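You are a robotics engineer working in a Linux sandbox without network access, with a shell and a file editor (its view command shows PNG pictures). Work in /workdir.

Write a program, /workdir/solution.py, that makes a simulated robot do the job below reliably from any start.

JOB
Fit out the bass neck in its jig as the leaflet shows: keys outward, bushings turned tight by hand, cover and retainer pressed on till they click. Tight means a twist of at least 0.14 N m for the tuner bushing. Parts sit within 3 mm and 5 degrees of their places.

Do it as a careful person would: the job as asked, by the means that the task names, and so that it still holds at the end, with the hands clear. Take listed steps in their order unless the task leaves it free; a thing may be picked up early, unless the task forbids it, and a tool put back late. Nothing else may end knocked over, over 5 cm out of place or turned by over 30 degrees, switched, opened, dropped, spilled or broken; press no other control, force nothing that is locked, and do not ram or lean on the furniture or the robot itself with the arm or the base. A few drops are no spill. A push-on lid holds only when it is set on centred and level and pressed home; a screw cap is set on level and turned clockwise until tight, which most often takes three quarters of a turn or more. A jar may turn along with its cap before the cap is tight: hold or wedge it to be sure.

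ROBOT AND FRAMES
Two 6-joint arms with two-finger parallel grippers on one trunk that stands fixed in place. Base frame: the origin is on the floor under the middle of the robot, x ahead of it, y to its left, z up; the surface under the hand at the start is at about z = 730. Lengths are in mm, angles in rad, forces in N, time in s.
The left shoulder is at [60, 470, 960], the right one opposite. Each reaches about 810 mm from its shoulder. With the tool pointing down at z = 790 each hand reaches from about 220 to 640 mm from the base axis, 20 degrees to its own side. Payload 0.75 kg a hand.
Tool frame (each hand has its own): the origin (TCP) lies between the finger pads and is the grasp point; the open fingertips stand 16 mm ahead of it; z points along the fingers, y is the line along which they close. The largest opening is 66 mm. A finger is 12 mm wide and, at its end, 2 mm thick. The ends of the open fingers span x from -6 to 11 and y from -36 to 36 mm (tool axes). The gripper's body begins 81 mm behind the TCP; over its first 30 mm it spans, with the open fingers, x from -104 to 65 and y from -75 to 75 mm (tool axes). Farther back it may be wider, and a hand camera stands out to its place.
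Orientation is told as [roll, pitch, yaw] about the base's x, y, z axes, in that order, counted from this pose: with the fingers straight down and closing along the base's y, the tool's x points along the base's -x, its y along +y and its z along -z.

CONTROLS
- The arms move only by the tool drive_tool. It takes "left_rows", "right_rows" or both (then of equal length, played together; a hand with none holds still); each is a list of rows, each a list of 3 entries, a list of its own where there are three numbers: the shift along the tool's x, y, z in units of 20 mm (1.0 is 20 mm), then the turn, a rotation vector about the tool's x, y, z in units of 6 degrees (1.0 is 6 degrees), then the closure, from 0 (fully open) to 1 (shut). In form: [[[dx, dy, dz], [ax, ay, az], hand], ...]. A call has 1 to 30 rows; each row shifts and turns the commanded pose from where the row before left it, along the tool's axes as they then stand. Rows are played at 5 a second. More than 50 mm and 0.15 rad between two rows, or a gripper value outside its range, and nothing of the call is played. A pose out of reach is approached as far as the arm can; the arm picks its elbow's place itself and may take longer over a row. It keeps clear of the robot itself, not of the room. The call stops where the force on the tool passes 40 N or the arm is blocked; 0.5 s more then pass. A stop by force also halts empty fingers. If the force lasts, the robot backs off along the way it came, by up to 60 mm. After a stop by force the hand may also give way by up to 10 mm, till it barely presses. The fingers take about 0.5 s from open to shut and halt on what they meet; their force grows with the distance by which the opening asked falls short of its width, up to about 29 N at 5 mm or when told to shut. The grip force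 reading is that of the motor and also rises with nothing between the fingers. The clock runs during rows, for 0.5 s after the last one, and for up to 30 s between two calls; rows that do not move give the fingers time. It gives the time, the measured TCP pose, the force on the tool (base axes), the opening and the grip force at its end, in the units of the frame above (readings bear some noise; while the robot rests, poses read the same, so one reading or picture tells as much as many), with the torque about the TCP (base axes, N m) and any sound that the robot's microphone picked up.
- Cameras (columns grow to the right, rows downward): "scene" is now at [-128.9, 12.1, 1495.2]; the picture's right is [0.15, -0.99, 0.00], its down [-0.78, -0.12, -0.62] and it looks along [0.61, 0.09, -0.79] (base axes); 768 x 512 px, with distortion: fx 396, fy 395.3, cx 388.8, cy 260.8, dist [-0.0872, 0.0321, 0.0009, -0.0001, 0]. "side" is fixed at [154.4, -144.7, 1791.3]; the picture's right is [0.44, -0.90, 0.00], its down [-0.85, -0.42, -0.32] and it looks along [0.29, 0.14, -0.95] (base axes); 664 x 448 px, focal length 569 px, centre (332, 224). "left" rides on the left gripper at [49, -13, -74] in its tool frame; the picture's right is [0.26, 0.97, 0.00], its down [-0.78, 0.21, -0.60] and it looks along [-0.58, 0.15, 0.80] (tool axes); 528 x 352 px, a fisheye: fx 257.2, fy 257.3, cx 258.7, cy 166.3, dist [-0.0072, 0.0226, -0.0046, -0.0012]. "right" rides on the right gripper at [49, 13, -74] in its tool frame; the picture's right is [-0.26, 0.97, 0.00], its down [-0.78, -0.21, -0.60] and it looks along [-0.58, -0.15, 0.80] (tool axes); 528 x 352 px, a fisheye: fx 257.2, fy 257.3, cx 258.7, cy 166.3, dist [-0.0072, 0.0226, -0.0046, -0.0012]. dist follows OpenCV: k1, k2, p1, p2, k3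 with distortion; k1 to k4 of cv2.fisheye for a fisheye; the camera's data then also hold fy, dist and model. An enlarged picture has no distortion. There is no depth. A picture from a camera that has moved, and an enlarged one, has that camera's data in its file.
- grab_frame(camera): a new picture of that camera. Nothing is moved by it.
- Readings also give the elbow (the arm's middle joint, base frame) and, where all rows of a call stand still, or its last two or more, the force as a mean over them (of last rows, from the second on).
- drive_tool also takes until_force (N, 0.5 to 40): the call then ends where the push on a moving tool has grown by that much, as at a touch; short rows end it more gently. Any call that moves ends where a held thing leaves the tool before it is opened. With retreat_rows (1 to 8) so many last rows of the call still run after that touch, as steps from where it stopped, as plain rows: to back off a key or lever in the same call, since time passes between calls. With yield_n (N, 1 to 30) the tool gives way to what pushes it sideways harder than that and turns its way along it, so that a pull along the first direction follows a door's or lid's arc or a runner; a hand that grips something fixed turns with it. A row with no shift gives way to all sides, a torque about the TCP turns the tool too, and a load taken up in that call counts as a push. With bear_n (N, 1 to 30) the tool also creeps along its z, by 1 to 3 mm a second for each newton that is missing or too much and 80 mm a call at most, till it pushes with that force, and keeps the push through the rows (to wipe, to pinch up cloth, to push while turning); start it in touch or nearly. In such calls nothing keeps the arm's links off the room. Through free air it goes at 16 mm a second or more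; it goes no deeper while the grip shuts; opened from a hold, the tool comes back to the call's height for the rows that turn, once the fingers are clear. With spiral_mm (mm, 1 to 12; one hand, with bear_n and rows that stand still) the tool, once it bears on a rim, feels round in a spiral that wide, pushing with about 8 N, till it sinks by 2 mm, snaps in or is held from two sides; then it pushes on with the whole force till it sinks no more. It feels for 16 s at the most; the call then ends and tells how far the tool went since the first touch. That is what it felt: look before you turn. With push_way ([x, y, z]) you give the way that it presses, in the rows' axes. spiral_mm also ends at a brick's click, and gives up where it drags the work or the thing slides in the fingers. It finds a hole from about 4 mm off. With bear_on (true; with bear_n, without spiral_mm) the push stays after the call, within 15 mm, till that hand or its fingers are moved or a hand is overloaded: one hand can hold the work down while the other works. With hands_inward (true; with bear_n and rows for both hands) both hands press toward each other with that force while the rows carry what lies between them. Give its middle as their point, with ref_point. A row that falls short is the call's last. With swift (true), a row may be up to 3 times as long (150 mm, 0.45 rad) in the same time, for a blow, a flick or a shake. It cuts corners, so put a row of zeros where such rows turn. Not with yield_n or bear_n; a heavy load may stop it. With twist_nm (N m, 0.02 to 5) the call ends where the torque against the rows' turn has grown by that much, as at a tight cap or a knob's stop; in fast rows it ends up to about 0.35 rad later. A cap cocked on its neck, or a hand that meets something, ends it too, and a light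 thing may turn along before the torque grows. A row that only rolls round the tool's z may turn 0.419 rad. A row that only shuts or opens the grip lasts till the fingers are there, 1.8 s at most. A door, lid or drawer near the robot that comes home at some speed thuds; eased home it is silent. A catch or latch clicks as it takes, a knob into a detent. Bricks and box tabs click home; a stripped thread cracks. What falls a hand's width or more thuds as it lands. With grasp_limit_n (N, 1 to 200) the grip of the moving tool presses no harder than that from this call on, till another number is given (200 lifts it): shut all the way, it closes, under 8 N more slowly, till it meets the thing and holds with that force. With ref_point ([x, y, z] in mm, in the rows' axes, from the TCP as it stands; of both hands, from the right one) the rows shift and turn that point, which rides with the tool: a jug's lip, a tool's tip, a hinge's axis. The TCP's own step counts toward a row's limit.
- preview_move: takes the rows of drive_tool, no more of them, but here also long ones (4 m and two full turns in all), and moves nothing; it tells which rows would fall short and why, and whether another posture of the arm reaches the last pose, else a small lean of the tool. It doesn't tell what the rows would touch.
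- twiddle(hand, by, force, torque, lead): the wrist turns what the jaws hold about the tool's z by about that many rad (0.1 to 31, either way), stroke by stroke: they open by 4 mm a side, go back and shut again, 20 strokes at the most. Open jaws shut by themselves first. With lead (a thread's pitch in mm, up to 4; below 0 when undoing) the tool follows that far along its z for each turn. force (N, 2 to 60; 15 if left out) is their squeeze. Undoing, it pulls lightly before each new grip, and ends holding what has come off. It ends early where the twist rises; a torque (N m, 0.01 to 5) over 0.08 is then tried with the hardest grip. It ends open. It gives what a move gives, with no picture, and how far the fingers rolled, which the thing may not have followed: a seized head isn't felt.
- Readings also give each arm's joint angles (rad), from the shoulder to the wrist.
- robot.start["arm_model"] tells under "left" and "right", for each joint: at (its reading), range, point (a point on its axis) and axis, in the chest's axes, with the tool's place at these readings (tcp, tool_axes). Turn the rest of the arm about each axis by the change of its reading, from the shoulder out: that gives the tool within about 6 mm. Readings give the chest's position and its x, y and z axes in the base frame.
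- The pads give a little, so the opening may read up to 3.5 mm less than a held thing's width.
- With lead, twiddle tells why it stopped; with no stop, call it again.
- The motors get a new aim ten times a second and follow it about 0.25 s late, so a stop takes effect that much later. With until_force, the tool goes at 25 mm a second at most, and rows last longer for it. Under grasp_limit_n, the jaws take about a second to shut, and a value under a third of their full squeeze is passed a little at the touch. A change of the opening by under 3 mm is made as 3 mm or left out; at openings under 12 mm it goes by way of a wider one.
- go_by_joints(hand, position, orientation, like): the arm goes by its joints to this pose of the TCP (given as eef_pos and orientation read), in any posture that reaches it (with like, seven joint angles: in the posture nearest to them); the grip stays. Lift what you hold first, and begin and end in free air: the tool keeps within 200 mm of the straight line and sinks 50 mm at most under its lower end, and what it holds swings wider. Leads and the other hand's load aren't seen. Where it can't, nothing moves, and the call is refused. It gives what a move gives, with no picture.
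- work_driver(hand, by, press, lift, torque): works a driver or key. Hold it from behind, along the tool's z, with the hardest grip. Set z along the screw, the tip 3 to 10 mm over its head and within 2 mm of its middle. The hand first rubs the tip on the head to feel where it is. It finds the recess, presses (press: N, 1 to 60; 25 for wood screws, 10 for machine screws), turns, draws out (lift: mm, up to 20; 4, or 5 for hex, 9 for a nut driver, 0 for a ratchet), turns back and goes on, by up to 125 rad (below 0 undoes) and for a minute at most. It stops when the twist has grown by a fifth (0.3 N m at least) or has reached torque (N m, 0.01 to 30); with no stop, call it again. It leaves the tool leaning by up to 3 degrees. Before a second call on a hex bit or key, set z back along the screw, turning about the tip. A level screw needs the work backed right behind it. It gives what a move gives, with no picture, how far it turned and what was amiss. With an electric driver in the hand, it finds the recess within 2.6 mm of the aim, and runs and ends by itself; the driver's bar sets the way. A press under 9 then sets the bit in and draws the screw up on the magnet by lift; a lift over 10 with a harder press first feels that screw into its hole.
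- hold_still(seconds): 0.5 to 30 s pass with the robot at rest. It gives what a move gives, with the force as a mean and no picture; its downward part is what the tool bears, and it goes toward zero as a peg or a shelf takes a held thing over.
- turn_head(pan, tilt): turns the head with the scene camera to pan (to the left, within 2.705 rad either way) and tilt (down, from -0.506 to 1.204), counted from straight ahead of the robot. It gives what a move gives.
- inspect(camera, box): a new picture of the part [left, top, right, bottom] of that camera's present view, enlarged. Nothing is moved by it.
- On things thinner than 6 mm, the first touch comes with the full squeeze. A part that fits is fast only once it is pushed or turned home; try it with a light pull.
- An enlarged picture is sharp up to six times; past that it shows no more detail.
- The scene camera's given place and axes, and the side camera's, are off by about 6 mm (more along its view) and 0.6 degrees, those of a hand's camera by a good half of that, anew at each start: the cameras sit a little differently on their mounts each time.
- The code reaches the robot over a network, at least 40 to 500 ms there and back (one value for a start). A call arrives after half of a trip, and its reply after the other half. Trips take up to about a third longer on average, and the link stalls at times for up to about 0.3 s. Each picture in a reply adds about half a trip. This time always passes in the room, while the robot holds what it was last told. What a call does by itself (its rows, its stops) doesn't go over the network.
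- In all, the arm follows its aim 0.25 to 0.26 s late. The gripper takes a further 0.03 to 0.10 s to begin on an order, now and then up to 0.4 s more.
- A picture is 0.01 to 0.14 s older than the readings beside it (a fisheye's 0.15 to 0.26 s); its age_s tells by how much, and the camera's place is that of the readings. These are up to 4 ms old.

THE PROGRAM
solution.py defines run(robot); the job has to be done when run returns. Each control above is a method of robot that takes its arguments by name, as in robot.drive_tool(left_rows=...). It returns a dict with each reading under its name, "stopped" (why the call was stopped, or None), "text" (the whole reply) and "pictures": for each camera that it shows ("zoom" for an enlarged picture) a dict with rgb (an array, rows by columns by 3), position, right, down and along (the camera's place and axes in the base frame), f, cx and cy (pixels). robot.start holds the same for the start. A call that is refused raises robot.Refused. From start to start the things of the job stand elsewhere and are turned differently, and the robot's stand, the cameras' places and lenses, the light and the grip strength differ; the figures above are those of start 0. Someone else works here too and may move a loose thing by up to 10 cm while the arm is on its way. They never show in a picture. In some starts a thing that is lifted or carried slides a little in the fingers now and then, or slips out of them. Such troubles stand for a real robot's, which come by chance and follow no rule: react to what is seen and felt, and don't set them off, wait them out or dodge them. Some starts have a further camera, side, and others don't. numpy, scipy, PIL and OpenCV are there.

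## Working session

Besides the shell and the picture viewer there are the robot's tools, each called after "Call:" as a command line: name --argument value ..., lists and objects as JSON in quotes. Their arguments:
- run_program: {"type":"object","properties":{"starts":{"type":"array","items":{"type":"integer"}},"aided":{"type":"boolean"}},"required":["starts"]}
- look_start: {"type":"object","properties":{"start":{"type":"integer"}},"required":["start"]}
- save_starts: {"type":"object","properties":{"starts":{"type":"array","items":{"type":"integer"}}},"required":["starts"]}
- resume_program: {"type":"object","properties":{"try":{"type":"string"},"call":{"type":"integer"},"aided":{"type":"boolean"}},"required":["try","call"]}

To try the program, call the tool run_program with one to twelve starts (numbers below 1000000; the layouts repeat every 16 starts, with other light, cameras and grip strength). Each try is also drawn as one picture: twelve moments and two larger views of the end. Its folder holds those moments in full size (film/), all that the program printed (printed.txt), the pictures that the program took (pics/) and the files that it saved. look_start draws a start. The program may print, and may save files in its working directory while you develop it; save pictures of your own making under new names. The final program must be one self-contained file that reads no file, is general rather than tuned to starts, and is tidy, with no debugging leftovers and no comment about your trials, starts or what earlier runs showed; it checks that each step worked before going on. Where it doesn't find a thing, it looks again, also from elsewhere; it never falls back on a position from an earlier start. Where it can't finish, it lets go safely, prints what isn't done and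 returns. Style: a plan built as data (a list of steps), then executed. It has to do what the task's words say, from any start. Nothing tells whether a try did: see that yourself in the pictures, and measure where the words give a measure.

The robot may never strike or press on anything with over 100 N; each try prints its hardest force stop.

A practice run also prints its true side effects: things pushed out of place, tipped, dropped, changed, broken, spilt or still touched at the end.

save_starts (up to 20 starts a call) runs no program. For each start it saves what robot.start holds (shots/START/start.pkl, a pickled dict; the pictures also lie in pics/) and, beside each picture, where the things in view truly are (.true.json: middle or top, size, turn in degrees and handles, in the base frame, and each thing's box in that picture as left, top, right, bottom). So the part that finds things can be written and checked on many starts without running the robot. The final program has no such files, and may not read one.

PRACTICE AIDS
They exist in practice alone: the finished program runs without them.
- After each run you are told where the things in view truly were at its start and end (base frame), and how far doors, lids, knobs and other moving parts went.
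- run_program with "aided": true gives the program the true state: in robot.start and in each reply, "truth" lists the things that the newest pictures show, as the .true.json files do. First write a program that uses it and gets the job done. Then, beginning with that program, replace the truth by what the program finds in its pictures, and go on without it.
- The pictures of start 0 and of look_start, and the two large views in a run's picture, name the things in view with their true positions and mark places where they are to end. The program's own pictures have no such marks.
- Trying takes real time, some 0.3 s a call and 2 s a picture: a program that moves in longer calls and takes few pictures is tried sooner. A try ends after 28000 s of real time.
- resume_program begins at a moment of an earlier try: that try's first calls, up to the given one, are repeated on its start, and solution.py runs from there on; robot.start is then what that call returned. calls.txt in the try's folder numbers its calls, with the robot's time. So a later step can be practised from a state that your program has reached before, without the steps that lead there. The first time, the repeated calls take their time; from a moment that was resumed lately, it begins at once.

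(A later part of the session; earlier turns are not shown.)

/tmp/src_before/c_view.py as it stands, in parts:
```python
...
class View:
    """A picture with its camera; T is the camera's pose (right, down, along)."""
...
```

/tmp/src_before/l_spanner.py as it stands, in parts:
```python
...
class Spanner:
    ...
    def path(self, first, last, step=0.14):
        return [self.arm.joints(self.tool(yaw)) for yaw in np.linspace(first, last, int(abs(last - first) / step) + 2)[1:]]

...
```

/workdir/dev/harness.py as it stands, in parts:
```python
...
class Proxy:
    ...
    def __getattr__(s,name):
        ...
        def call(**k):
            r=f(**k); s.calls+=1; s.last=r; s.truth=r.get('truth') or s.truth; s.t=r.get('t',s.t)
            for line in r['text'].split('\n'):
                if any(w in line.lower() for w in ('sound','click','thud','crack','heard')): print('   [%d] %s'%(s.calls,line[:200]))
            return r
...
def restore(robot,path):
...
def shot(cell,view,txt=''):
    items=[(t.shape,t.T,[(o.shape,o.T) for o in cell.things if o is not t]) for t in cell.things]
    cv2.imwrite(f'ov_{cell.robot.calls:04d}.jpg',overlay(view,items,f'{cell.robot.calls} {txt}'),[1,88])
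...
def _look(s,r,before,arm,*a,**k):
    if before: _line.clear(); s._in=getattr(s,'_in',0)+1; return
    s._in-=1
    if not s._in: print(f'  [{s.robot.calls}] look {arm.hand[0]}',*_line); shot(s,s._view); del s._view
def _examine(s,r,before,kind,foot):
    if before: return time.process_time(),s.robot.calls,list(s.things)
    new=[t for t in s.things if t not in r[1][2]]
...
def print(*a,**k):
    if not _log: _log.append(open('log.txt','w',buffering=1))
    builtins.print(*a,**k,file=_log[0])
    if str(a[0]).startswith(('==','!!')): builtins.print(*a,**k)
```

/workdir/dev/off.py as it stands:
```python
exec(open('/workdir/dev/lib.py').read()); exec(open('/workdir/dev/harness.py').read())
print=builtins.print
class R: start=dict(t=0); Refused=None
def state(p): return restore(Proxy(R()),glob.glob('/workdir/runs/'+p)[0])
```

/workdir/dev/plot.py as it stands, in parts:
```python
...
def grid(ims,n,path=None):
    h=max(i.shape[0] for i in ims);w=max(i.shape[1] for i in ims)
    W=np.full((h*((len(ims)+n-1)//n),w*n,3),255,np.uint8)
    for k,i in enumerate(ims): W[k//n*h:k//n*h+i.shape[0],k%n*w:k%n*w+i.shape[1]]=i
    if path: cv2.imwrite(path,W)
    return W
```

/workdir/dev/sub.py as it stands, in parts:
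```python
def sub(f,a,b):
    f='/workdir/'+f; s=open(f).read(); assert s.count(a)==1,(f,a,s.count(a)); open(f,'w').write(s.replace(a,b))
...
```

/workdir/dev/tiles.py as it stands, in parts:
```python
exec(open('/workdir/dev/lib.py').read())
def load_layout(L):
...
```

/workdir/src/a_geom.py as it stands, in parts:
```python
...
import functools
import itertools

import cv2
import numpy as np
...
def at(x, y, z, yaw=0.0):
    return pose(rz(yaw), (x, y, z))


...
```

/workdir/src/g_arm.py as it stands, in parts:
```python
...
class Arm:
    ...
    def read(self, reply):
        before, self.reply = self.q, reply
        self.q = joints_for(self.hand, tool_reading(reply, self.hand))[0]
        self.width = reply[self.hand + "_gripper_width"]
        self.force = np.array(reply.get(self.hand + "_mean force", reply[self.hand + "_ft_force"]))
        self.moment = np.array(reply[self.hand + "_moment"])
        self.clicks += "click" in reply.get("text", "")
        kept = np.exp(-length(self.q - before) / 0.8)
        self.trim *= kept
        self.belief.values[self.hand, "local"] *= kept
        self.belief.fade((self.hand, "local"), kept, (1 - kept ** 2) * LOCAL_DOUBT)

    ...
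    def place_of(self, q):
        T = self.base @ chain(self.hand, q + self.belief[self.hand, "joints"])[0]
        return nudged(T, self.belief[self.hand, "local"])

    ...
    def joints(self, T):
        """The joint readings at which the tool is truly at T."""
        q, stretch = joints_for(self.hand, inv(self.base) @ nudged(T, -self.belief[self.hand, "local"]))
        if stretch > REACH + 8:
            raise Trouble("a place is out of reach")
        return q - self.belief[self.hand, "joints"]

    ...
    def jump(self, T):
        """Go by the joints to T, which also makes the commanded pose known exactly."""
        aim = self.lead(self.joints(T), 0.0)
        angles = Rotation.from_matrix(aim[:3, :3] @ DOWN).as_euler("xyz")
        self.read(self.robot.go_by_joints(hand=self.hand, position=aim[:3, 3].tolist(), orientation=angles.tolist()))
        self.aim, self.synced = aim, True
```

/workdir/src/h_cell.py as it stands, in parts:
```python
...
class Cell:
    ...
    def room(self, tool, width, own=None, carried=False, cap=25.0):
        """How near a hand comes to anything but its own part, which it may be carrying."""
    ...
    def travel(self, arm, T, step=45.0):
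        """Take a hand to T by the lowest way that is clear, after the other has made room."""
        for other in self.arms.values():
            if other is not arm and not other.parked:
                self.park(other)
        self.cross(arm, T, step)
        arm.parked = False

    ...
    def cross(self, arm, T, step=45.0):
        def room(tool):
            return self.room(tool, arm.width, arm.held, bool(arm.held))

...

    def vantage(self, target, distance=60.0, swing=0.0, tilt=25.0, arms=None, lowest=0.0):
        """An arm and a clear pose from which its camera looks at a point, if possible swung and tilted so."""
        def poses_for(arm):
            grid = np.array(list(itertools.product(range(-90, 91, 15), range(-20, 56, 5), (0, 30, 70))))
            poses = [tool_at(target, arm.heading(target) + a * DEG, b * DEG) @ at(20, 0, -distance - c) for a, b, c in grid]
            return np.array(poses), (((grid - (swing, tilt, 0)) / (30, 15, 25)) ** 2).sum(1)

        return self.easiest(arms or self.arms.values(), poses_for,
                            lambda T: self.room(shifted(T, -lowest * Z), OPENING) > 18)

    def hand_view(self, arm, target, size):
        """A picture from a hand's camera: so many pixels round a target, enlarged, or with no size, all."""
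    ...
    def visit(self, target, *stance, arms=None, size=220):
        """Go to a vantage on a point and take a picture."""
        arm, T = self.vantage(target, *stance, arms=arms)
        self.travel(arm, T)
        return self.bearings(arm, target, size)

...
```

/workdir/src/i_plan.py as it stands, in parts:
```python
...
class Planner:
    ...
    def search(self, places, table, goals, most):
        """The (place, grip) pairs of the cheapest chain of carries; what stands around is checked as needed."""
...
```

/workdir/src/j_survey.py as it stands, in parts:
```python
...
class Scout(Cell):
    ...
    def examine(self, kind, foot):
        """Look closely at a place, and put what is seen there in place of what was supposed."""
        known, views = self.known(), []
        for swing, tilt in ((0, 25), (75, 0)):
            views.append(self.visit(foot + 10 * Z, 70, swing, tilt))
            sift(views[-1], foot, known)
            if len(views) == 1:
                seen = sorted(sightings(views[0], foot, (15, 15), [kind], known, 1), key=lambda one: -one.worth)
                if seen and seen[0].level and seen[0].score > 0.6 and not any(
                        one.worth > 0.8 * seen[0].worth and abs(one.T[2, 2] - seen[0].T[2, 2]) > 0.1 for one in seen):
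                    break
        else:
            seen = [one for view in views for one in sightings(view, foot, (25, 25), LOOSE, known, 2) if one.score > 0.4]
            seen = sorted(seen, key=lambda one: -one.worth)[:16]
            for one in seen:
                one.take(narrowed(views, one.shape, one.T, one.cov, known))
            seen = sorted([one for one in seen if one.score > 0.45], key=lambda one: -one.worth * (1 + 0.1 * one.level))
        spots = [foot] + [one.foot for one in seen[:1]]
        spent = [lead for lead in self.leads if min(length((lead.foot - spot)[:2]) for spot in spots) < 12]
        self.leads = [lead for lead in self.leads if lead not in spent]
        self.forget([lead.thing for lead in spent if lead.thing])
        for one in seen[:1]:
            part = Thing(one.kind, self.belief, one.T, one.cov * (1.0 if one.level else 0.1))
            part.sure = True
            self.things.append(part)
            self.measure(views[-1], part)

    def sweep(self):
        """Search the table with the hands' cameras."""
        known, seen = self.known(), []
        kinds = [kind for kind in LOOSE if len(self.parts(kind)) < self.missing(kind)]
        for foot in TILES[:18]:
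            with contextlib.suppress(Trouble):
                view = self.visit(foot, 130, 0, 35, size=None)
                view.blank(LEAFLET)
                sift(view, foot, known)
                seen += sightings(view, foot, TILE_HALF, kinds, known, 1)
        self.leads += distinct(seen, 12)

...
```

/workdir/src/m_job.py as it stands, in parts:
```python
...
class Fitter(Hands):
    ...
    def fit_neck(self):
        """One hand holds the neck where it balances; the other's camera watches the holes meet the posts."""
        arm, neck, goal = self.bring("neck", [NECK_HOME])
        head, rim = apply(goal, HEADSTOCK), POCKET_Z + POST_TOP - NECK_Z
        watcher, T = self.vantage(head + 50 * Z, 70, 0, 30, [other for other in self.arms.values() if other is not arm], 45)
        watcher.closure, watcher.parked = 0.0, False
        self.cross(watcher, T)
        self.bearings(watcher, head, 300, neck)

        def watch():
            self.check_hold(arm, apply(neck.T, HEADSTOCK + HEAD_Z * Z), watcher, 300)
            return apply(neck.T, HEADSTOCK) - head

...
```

```bash
cd /workdir; sed 's/np.float64//g; s/array//g' runs/040_start5/log.txt | cut -c1-260 | grep -v "look . kit:[0-9./]*$" | head -150
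```

```text
[700] t=1634.3 survey cpu 24 neck [144.56 0.60 26.91 | -0.0 0.1 0.2]
     tuner
     washer
     bushing 133*@(159,-421,-0)
     nut 66*@(13,-360,-0) 23@(106,77,-0)
     cover 74*@(-28,-493,-7)
     retainer 58*@(80,-445,-6) 13@(-21,-449,-0)t61
== checkpoint surveyed call 700 t 1634.3
[704] examine nut [  13. -360.   -0.] -> [] ['kit:0.96/678'] calls 4 cpu 0.8
[732] t=1681.8 survey cpu 24 neck [144.56 0.60 26.91 | -0.0 0.1 0.2]
     tuner
     washer
     bushing 131*@(159,-421,-0)
     nut 65*@(13,-360,-0) 22@(106,77,-0)
     cover 75*@(-28,-493,-8)
     retainer 58*@(80,-445,-7) 13@(-21,-449,-0)t61
[736] examine nut [  13. -360.   -0.] -> [] ['kit:0.96/680'] calls 4 cpu 0.9
  [738] look r kit:0.77/489 neck:0.77/421
  [742] look l kit:0.71/511 neck:0.89/285
[742] examine nut [106.  77.  -0.] -> [('bushing', ([111. ,  56.8,  -2.6]), 'up', ([ 0.47, -0.09,  0.88]), -169)] ['bushing:0.17/36!'] calls 6 cpu 22.4
[748] examine retainer [ -21. -449.   -0.] -> [('washer', ([ -11.5, -449.2,    5.3]), 'up', ([-0.59,  0.01,  0.81]), 0)] ['washer:0.04/328!'] calls 6 cpu 19.9
[750] examine bushing [ 159. -421.   -0.] -> [('bushing', ([ 159.3, -421.2,   -0.2]), 'up', ([0.01, 0.  , 1.  ]), 0)] ['bushing:0.67/437'] calls 2 cpu 0.7
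[754] examine cover [ -28. -493.   -8.] -> [('cover', ([ -31.2, -489. ,   -2.5]), 'up', ([0.03, 0.01, 1.  ]), 54)] ['cover:0.69/313 d[0.24 0.46 -0.52 | 0.9 -0.6 -0.2]'] calls 4 cpu 21.7
[758] examine retainer [  80. -445.   -7.] -> [('retainer', ([  75.3, -441. ,   -0.3]), 'up', ([0., 0., 1.]), 4)] ['retainer:0.59/301 d[0.06 0.25 -0.01 | 0.0 -0.0 1.5]'] calls 4 cpu 16.9
  [762] look r kit:0.77/532 neck:0.51/219!
  [764] look r kit:0.54/382! neck:0.43/584!
  [766] look r kit:0.71/293 neck:0.43/336!
  [776] look r kit:0.62/486 neck:0.55/179
  [780] look r kit:0.81/535 neck:0.76/590
  [782] look r kit:0.82/323 neck:0.76/506
  [786] look l kit:0.81/525 neck:0.60/329
  [788] look l kit:0.74/359 neck:0.66/217
  [792] look r
  [794] look r kit:0.64/192 neck:0.80/294
  [796] look r neck:0.67/911
  [800] look l neck:0.77/689
  [802] look l kit:0.91/153 neck:0.83/577
  [804] look l
  [810] look r
[810] examine nut [ -89. -156.  -10.] -> [] [] calls 6 cpu 16.4
  [812] look r kit:0.83/429 neck:0.88/676
  [814] look r neck:0.87/629
[814] examine nut [ 110. -204.   16.] -> [] ['neck:0.87/629'] calls 4 cpu 12.2
  [816] look r kit:0.82/455 neck:0.92/563
  [818] look r kit:0.96/125 neck:0.80/678
[818] examine nut [ 101. -244.   12.] -> [('nut', ([ 106.3, -251.3,   25.4]), 'up', ([ 0.,  0., -1.]), -137)] ['nut:0.00/0!'] calls 4 cpu 17.3
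!! fit_nut no way is seen to carry the nut 2017.4
  [819] grip 40 -> 40.2 0.1
== checkpoint fit_nut call 820 t 2038.5
[820] t=2038.5 plan cover right n=1 from [ -31. -489.   -3.] to [ 145. -162.   33.] tilt 2 0 w=31.4 d=0.6 cpu 0.3
  [822] look r kit:0.95/354 cover:0.75/552
  [825] settle 3x [-0.12  0.1   0.75]
  [826] look r kit:0.95/370 cover:0.74/538
  [828] grip 0 -> 29.8 29.8
  [829] move [ 1.51 -1.59  0.64] F [-2.3 -1.1 -1.4]
  [830] look r kit:0.96/318 cover:0.75/470 d[0.77 0.34 1.06 | -0.3 -0.0 -0.3]
  [832] look r kit:0.89/353 neck:0.83/842 cover:0.74/439 d[0.34 -0.01 -0.02 | -0.1 -1.5 -0.6]
  [835] settle 3x [-1.4  -0.39 -1.55]
  [836] look r kit:0.91/358 neck:0.81/725 cover:0.78/454
  [837] move [-0.73  0.83  0.87] F [-4.6 -4.4 -0.8]
  [838] push [ 0.01  0.15 -0.56] F [5.9 5.8 6.1] w 29.8 Mz 0.03 
  [839] push [0.1  0.23 4.  ] F [-1.9 -1.1  7.5] w 29.8 Mz -0.03 
  [840] grip 39 -> 38.2 0.1
  [841] move [-0.81 -0.47 -3.04] F [ 2.3  2.  -0.7]
  [842] look r kit:0.90/360 neck:0.73/802 cover:0.64/475 d[1.05 -0.53 4.17 | -0.1 -6.4 1.1]
!! fit_cover the cover is not in its hole 2083.2
  [843] grip 40 -> 38.8 0.1
== checkpoint fit_cover call 844 t 2088.6
[844] t=2088.6 plan retainer right n=1 from [  75. -441.   -0.] to [ 132. -200.   32.] tilt 0 0 w=16 d=3.0 cpu 0.1
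  [846] look r kit:0.93/728 retainer:0.60/384
  [849] settle 3x [-0.14  0.39  0.57]
  [850] look r kit:0.92/717 retainer:0.60/431
  [852] grip 0 -> 14.5 30.4
  [853] move [0.36 0.33 0.77] F [ 2.8  0.2 -0.7]
  [854] look r kit:0.95/528 retainer:0.58/318 d[0.71 -0.07 -0.06 | 0.1 -1.3 0.2]
  [856] look r kit:0.91/496 neck:0.87/782 retainer:0.65/300
  [858] settle 2x [-0.46 -0.31  1.12]
  [859] look r kit:0.94/484 neck:0.85/767 retainer:0.70/306
  [860] move [-1.29 -0.84 -0.47] F [ 0.3  1.6 -0.7]
  [861] push [-0.86 -0.52  1.47] F [-5.5 -3.7  3.7] w 14.5 Mz 0.02 
  [862] push [-0.44 -0.26  1.45] F [0.3 0.7 3.7] w 14.5 Mz 0.03 
  [863] push [0.45 0.23 1.62] F [-1.5 -1.5  0.8] w 14.5 Mz -0.02 
  [864] push [ 0.01 -0.63 -4.09] F [ 1.   1.  -1.3] w 14.5 Mz -0.02 
  [865] push [ 0.64 -0.37  1.49] F [-2.  -2.1  5.4] w 14.5 Mz -0.04 
  [866] grip 24 -> 23.5 0.0
  [867] move [-1.07 -0.51 -1.43] F [ 0.9  0.6 -1.2]
  [868] look r kit:0.94/472 neck:0.87/754 retainer:0.76/381 d[0.61 -0.03 2.53 | 0.2 -0.3 0.0]
  [870] look r kit:0.95/474 neck:0.89/713
  [872] settle 2x [-0.39 -0.42  0.41]
  [873] move [0.77 0.65 0.84] F [-3.5 -3.9  1.3]
  [874] push [0.47 0.5  1.68] F [-3.35 -3.1   6.47] w 0.0 Mz -0.06 
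   [875] heard: snap
  [875] push [0.49 0.48 0.59] F [ 2.29  1.48 12.02] w 0.0 Mz -0.04 
  [876] push [0.26 0.33 0.58] F [ 3.45  2.48 15.99] w 0.0 Mz -0.04 
  [877] push [0.25 0.36 0.49] F [ 0.97 -0.24 21.83] w 0.0 Mz -0.10 
  [878] push [0.15 0.38 0.4 ] F [ 0.33 -0.33 25.22] w 0.0 Mz -0.08 
  [879] push [0.15 0.37 0.2 ] F [ 5.73  3.35 31.64] w 0.0 Mz -0.04 
!! fit_retainer the right arm stopped in row 4 (right hand): the force on the tool passed its limit at 42 N (the readings are from after the stop); the commanded pose is now the measured one 2158.7
  [881] grip 12 -> 12.0 0.0
== checkpoint fit_retainer call 882 t 2162.8
```

```bash
cd /workdir; ls runs/040_start5/pics | head -5; ls runs/040_start5/pics | wc -l; dev/ov 040 704,736,742,748,750,754,758,818,836,842,859,868 4 400; grep -n -i "snap" -r runs/040_start5/calls.txt | head
```

```text
746_zoom.json
746_zoom.png
751_scene.json
751_scene.png
752_zoom.json
202
[704, 736, 742, 748, 750, 754, 758, 818, 836, 842, 859, 868]
```

View /tmp/a.png

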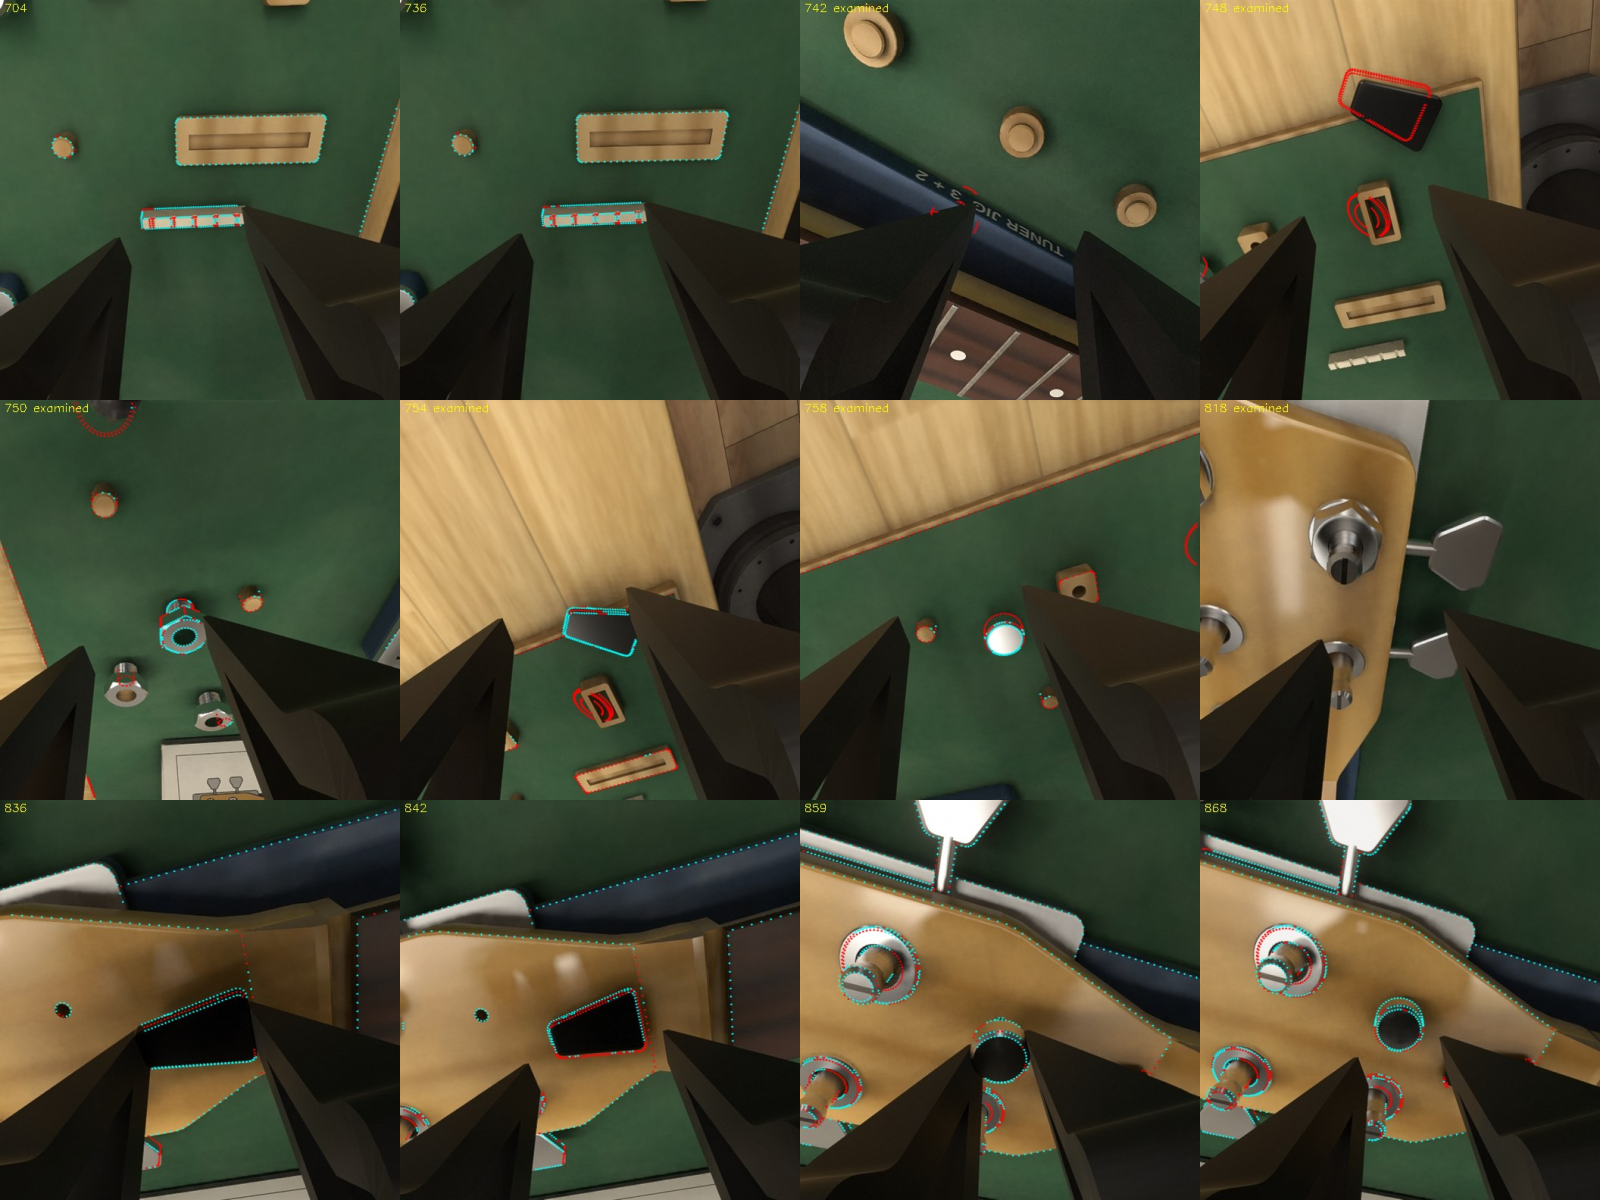

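```bash
cd /workdir; cat > /tmp/t.py <<'EOF'
exec(open('/workdir/dev/lib.py').read())
fs=sorted(glob.glob('/workdir/runs/040_start5/pics/*.png'))
print([os.path.basename(f)[:-4] for f in fs if 'zoom' not in f])
hand=[]
for f in fs:
    p=json.load(open(f[:-4]+'.json'))
    if 'zoom' in f and p['position'][2]<1200: hand.append(f)
print([os.path.basename(f)[:3] for f in hand])
ims=[]
for f in hand:
    im=cv2.imread(f); im=(255*(im/255)**.45).astype(np.uint8); im=cv2.resize(im,(200,200),interpolation=cv2.INTER_AREA); cv2.putText(im,os.path.basename(f)[:3],(3,14),0,.5,(0,255,255)); ims.append(im)
grid(ims,8,'/tmp/a.png')
EOF
python /tmp/t.py
```

```text
['751_scene', '783_scene', '836_right', '838_right', '840_right', '842_right', '845_right', '849_left', '853_right', '855_right', '857_right', '859_right', '863_left', '865_left', '869_right', '871_right', '873_right', '877_left', '879_left', '881_left']
['746', '777', '779', '809', '811', '813', '817', '821', '824', '826', '828', '830', '832', '834', '883', '888', '890', '892', '894', '896', '900', '904', '908', '910', '914', '921', '925', '929', '933', '935', '938', '947', '949']
```

View /tmp/a.png

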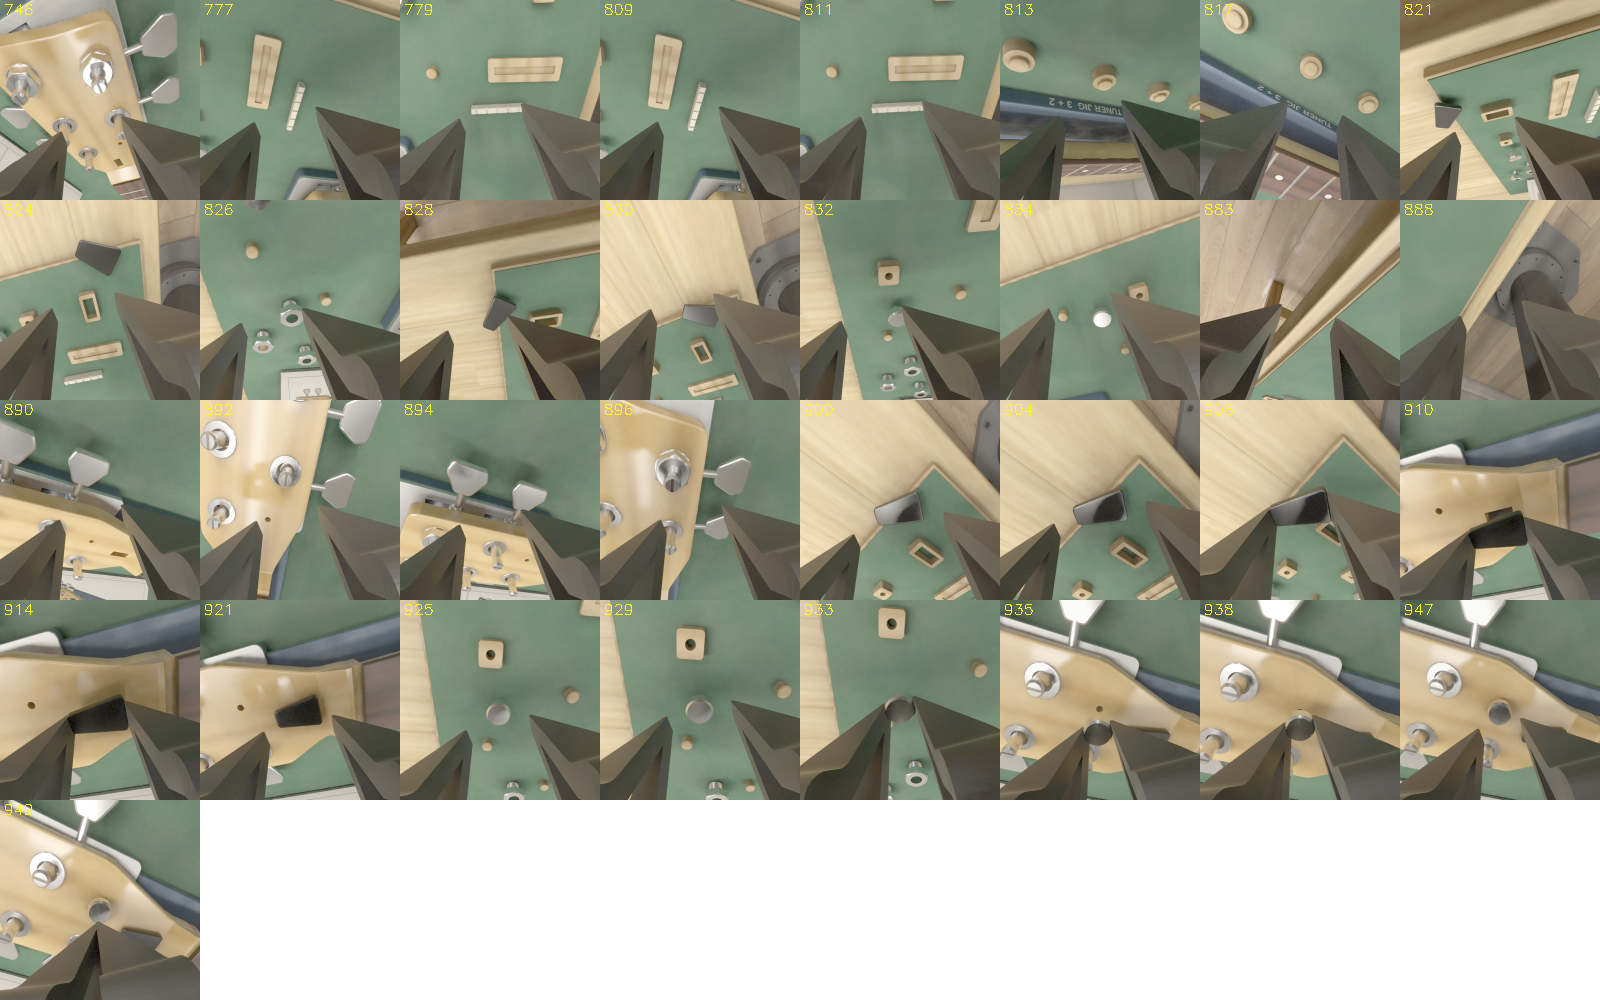

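```bash
cd /workdir; cat > /tmp/ed.py <<'EOF'
exec(open('/workdir/dev/sub.py').read())
sub('src/h_cell.py','@ at(20, 0, -distance - c) for a, b, c in grid]','@ at(20 + 0.4 * (distance + c), 0, -distance - c)\n                     for a, b, c in grid]')
sub('src/h_cell.py','range(-20, 56, 5)','range(-30, 56, 5)')
sub('src/h_cell.py','''        self.travel(arm, T)
        return self.bearings''','''        arm.closure = 0.0
        self.travel(arm, T)
        return self.bearings''')
sub('src/h_cell.py','tilt=25.0','tilt=-10.0')
sub('src/j_survey.py','((0, 25), (75, 0))','((0, -10), (75, 15))')
sub('src/j_survey.py','130, 0, 35, size=None','130, 0, -20, size=None')
sub('src/m_job.py','70, 0, 30, [other','70, 0, -15, [other')
sub('src/g_arm.py','''self.clicks += "click" in reply.get("text", "")''','''self.clicks += bool(re.search("heard.*(snap|click)", reply.get("text", "")))''')
sub('src/a_geom.py','import itertools\n','import itertools\nimport re\n')
sub('dev/harness.py','''    if not s._in: print(f'  [{s.robot.calls}] look {arm.hand[0]}',*_line); shot(s,s._view); del s._view''','''    if not s._in:
        print(f'  [{s.robot.calls}] look {arm.hand[0]}',*_line); shot(s,s._view); v=s._view; del s._view
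        pickle.dump(dict(T=v.T,blind=np.packbits(v.blind),pic=s.robot.picture,things=[(t.kind,t.T,t.sure,t.fitted) for t in s.things]),open(f'view_{s.robot.calls:04d}.pkl','wb'))''')
sub('dev/harness.py','''s.t=r.get('t',s.t)
''','''s.t=r.get('t',s.t)
            if name in('inspect','grab_frame'): p=next(iter(r['pictures'].values())); s.picture={**p,'rgb':cv2.imencode('.png',np.asarray(p['rgb']))[1]}
''')
EOF
python /tmp/ed.py
cat >> dev/lib.py <<'EOF'
def saved(run,call):
    d=pickle.load(open(glob.glob(f'/workdir/runs/{run}*')[0]+f'/view_{call:04d}.pkl','rb')); v=View({**d['pic'],'rgb':cv2.imdecode(d['pic']['rgb'],1)}); v.T=d['T']
    v.blind=np.unpackbits(d['blind'])[:v.blind.size].reshape(v.blind.shape).copy(); v.things=d['things']; v.call=call; return v
def saved_all(run,a=0,b=9999): return [saved(run,c) for c in sorted(int(f[-8:-4]) for f in glob.glob(glob.glob(f'/workdir/runs/{run}*')[0]+'/view_*.pkl')) if a<=c<=b]
EOF
cat > dev/e18.py <<'EOF'
def run(robot):
    cell,_=restore(Proxy(robot),'/workdir/runs/040_start5/state_surveyed.pkl')
    for p in ((-31,-489,5),(14,-360,5),(75,-441,8)):
        p=np.array(p,float)
        for st in ((60,0,-10),(60,-60,45),(60,0,45),(60,45,45),(60,90,40),(60,-90,30)):
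            cell.visit(p,*st,size=300); a=cell.arms['right']; v=cell.hand_view(a,p,100)
            pickle.dump(dict(T=v.T,blind=np.packbits(v.blind),pic=cell.robot.picture,things=[]),open(f'view_{cell.robot.calls:04d}.pkl','wb'))
    r=cell.robot.hold_still(seconds=.5); print('==',list(r))
EOF
dev/mk dev/e18.py
python - <<'EOF'
import cv2,numpy as np
d='/workdir/runs/040_start5/pics/'
w=cv2.imread(d+'751_scene.png'); t=[cv2.resize(cv2.imread(d+f'{k}_zoom.png'),(384,256),interpolation=cv2.INTER_AREA) for k in (752,758,759,764,765,753)]
cv2.imwrite('/tmp/a.png',np.hstack([w,np.vstack([np.hstack(t[:2]),np.hstack(t[3:5])])]))
EOF
```

```text
(no output)
```

Call:
resume_program --try "040_start5" --call 700

```text
start 5: the program crashed; ended at 1682 s after 18 calls; force stops 1, the hardest at 40 N; side effects: none; picture: runs/041_start5/film.png
truly, at the start (base frame, mm): bass neck middle [344.0, 45.0, 753.0], turned -90.0 degrees; bass tuner middle [626.0, 381.0, 766.0], turned 45.0 degrees; tuner washer middle [416.0, 275.0, 749.0], turned -90.0 degrees; bass tuner middle [590.0, 278.0, 766.0], turned -90.0 degrees; tuner washer middle [416.0, 219.0, 749.0], turned -90.0 degrees; bass tuner middle [590.0, 216.0, 766.0], turned -90.0 degrees; tuner washer middle [416.0, 163.0, 749.0], turned -90.0 degrees; bass tuner middle [590.0, 154.0, 766.0], turned -90.0 degrees; tuner washer middle [416.0, 107.0, 749.0], turned -90.0 degrees; bass tuner middle [590.0, 92.0, 766.0], turned -90.0 degrees; tuner washer middle [416.0, 51.0, 749.0], turned -90.0 degrees; bone nut middle [358.0, -315.0, 744.0], turned 92.0 degrees; tuner bushing middle [405.0, -327.0, 748.0], turned -4.0 degrees; tuner bushing middle [453.0, -403.0, 748.0], turned -90.0 degrees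; tuner bushing middle [504.0, -376.0, 748.0], turned 120.0 degrees; tuner bushing middle [541.0, -403.0, 748.0], turned -90.0 degrees
truly, at the end (base frame, mm): bass neck middle [490.0, 46.0, 780.0], turned -90.0 degrees; bass tuner middle [447.0, -186.0, 778.0], turned 91.0 degrees; bass tuner middle [447.0, -237.0, 778.0], turned 89.0 degrees; tuner washer middle [469.0, -193.0, 783.0], turned 133.0 degrees; bass tuner middle [536.0, -161.0, 778.0], turned -90.0 degrees; bass tuner middle [536.0, -213.0, 778.0], turned -91.0 degrees; tuner washer middle [514.0, -155.0, 783.0], turned -166.0 degrees; bass tuner middle [536.0, -266.0, 778.0], turned -93.0 degrees; tuner washer middle [514.0, -206.0, 783.0], turned -88.0 degrees; bone nut middle [358.0, -315.0, 744.0], turned 92.0 degrees; tuner bushing middle [515.0, -258.0, 782.0], turned -25.0 degrees; tuner bushing middle [468.0, -244.0, 782.0], turned -157.0 degrees; tuner bushing middle [504.0, -376.0, 748.0], turned 120.0 degrees; tuner bushing middle [541.0, -403.0, 748.0], turned -90.0 degrees; tuner bushing middle [569.0, -357.0, 748.0], turned -67.0 degrees; truss rod cover middle [314.0, -445.0, 745.0], turned -35.0 degrees
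Traceback (most recent call last):
  File "solution.py", line 2167, in run
    cell.visit(p,*st,size=300); a=cell.arms['right']; v=cell.hand_view(a,p,100)
    ~~~~~~~~~~^^^^^^^^^^^^^^^^
  File "solution.py", line 1097, in visit
    self.travel(arm, T)
    ~~~~~~~~~~~^^^^^^^^
  File "solution.py", line 967, in travel
    self.cross(arm, T, step)
    ~~~~~~~~~~^^^^^^^^^^^^^^
  File "solution.py", line 995, in cross
    arm.follow(arm.paced(best[1], step))
    ~~~~~~~~~~^^^^^^^^^^^^^^^^^^^^^^^^^^
  File "solution.py", line 2117, in g
    pre=show(s,None,True,*a,**k); r=f(s,*a,**k); show(s,(r,pre),False,*a,**k); return r
                                    ~^^^^^^^^^^
  File "solution.py", line 826, in follow
    return self.play(aims + [aims[-1], self.lead(path[-1], 0.0, wrench)], **options)
           ~~~~~~~~~^^^^^^^^^^^^^^^^^^^^^^^^^^^^^^^^^^^^^^^^^^^^^^^^^^^^^^^^^^^^^^^^
  File "solution.py", line 813, in play
    raise Trouble(f"the {self.hand} arm {self.reply['stopped']}")
<run_path>.Trouble: the right arm stopped in row 30 (right hand): the force on the tool passed its limit at 40 N (the readings are from after the stop); the commanded pose is now the measured one
```

View /tmp/a.png

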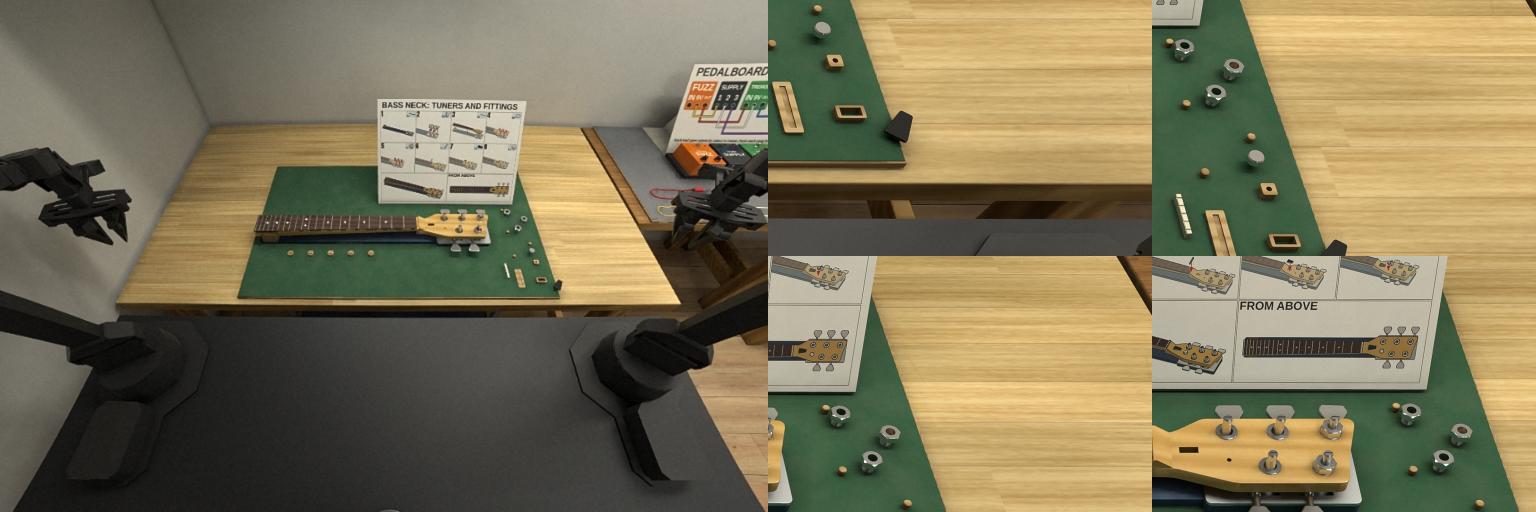

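```bash
cd /workdir; cat runs/041_start5/log.txt | cut -c1-200; tail -8 runs/041_start5/calls.txt | cut -c1-250; ls runs/041_start5/film
```

```text
  [702] look r kit:0.90/340
  [705] look r kit:0.98/499
  [710] look r kit:0.83/271
  [713] look r kit:0.76/497
  [716] look r kit:0.62/717 neck:0.45/458!
711 1661.5 s inspect
712 1667.3 s drive_tool
713 1667.5 s inspect
714 1668.1 s inspect
715 1673.8 s drive_tool
716 1674.1 s inspect
717 1674.8 s inspect
718 1682.1 s drive_tool
00_1626s.png
01_1626s.png
02_1626s.png
03_1626s.png
04_1626s.png
05_1626s.png
06_1682s.png
07_1682s.png
08_1682s.png
09_1682s.png
10_1682s.png
11_1682s.png
```

View /workdir/runs/041_start5/film.png

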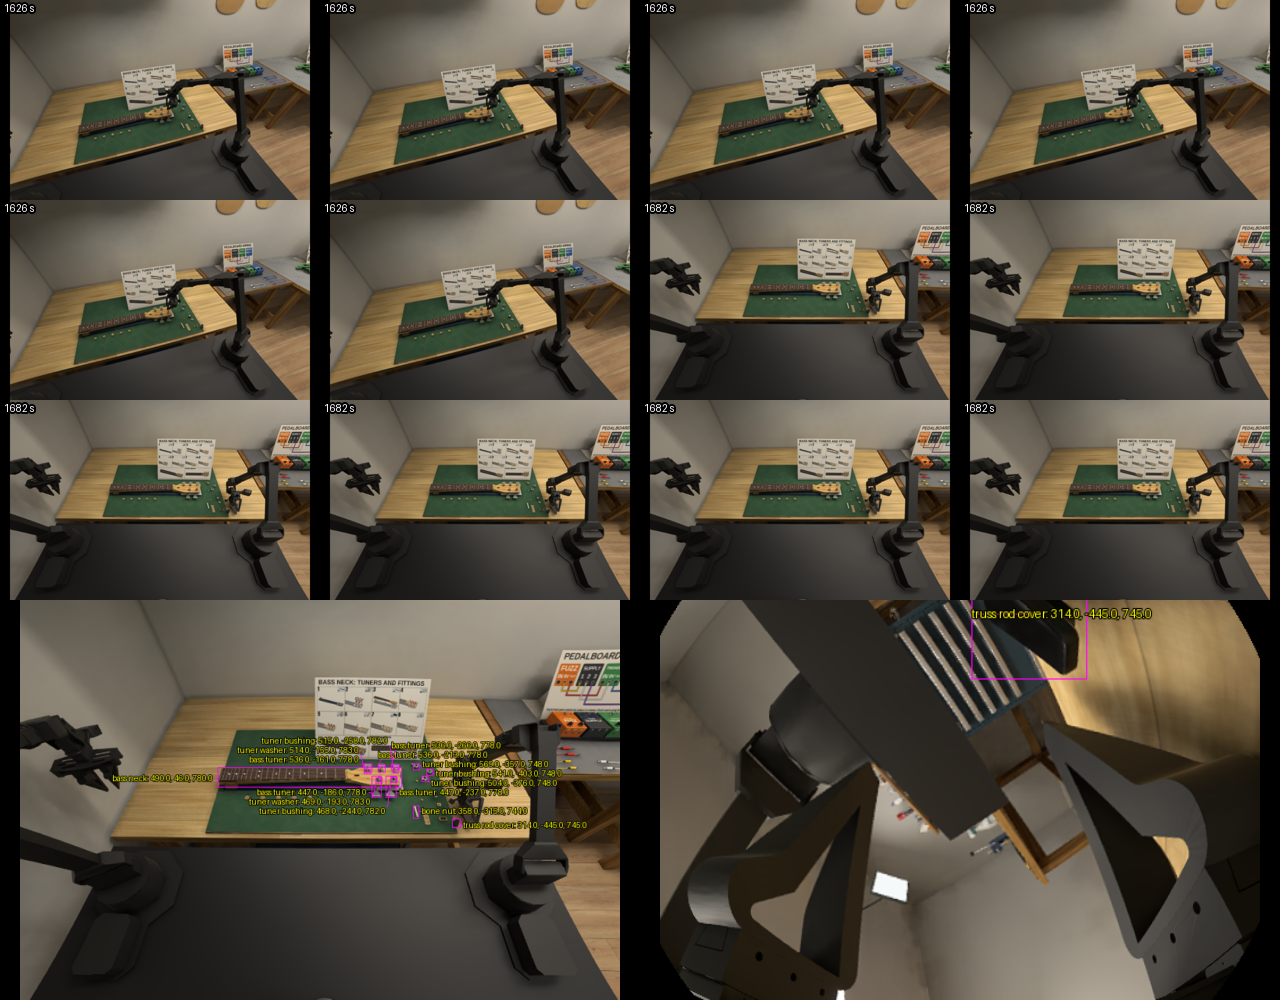

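```bash
cd /workdir; cat > /tmp/t.py <<'EOF'
exec(open('/workdir/dev/off.py').read())
cell,_=state('040_start5/state_surveyed.pkl')
a=cell.arms['right']; a.parked=False; p=np.array((-31,-489,5.))
class Stop(Exception): pass
def fake(path,*x,**k):
    rooms=[cell.room(a.place_of(q),66) for q in path]
    print('  rows',len(path),'minroom %.0f'%min(rooms),'q4 min %.2f'%path[:,4].min(),'zmin %.0f'%min(a.place_of(q)[2,3] for q in path),'maxstep',np.abs(np.diff(path,axis=0)).max(0))
    a.q=path[-1]
a.follow=fake; a.synced=True
for st in ((60,0,-10),(60,-60,45),(60,0,45),(60,45,45),(60,90,40),(60,-90,30)):
    arm,T=cell.vantage(p,*st); print(st,T[:3,3],T[:3,2],a.joints(T)); cell.cross(a,T)
EOF
cd /tmp; python /tmp/t.py; cat /workdir/runs/041_start5/printed.txt | tail -3 | cut -c1-300; ls /workdir/runs/041_start5
```

```text
(60, 0, -10) [ -63.67 -492.99   71.73] [-0.17 -0.02 -0.98] [ 0.15  0.08  2.46 -0.1   0.76  0.01]
  rows 8 minroom 25 q4 min 0.76 zmin 72 maxstep [0.12 0.03 0.06 0.   0.06 0.05]
(60, -60, 45) [ -70.23 -436.88   40.78] [ 0.25 -0.34 -0.91] [ 0.79  0.19  2.6  -0.96  0.56  2.47]
  rows 12 minroom 18 q4 min 0.56 zmin 41 maxstep [0.07 0.07 0.01 0.1  0.05 0.24]
(60, 0, 45) [-113.48 -551.09   29.04] [ 0.56  0.43 -0.71] [-1.12  0.44  2.88  1.44  0.73  2.88]
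  rows 71 minroom 17 q4 min 0.61 zmin 29 maxstep [0.1  0.14 0.02 0.13 0.11 0.25]
(60, 45, 45) [ -58.56 -553.84   28.91] [ 0.22  0.53 -0.82] [-0.64  0.33  2.57  0.92  0.68 -2.78]
  rows 55 minroom 17 q4 min 0.68 zmin 29 maxstep [0.12 0.15 0.08 0.12 0.1  0.17]
(60, 90, 40) [ -22.45 -558.94   28.91] [-0.07  0.57 -0.82] [-0.49  0.45  2.25  0.51  0.9  -2.7 ]
  rows 6 minroom 21 q4 min 0.70 zmin 29 maxstep [0.04 0.03 0.07 0.09 0.05 0.02]
(60, -90, 30) [ -38.51 -427.59   46.33] [ 0.04 -0.34 -0.94] [ 0.63  0.26  2.36 -0.56  0.72  2.43]
  rows 30 minroom 19 q4 min 0.72 zmin 46 maxstep [0.04 0.08 0.01 0.04 0.06 0.19]
  File "solution.py", line 813, in play
    raise Trouble(f"the {self.hand} arm {self.reply['stopped']}")
<run_path>.Trouble: the right arm stopped in row 30 (right hand): the force on the tool passed its limit at 40 N (the readings are from after the stop); the commanded pose is now the measured one
calls.txt
film
film.png
log.txt
ov_0702.jpg
ov_0705.jpg
ov_0710.jpg
ov_0713.jpg
ov_0716.jpg
pics
printed.txt
solution.py
view_0702.pkl
view_0703.pkl
view_0705.pkl
view_0706.pkl
view_0710.pkl
view_0711.pkl
view_0713.pkl
view_0714.pkl
view_0716.pkl
view_0717.pkl
```

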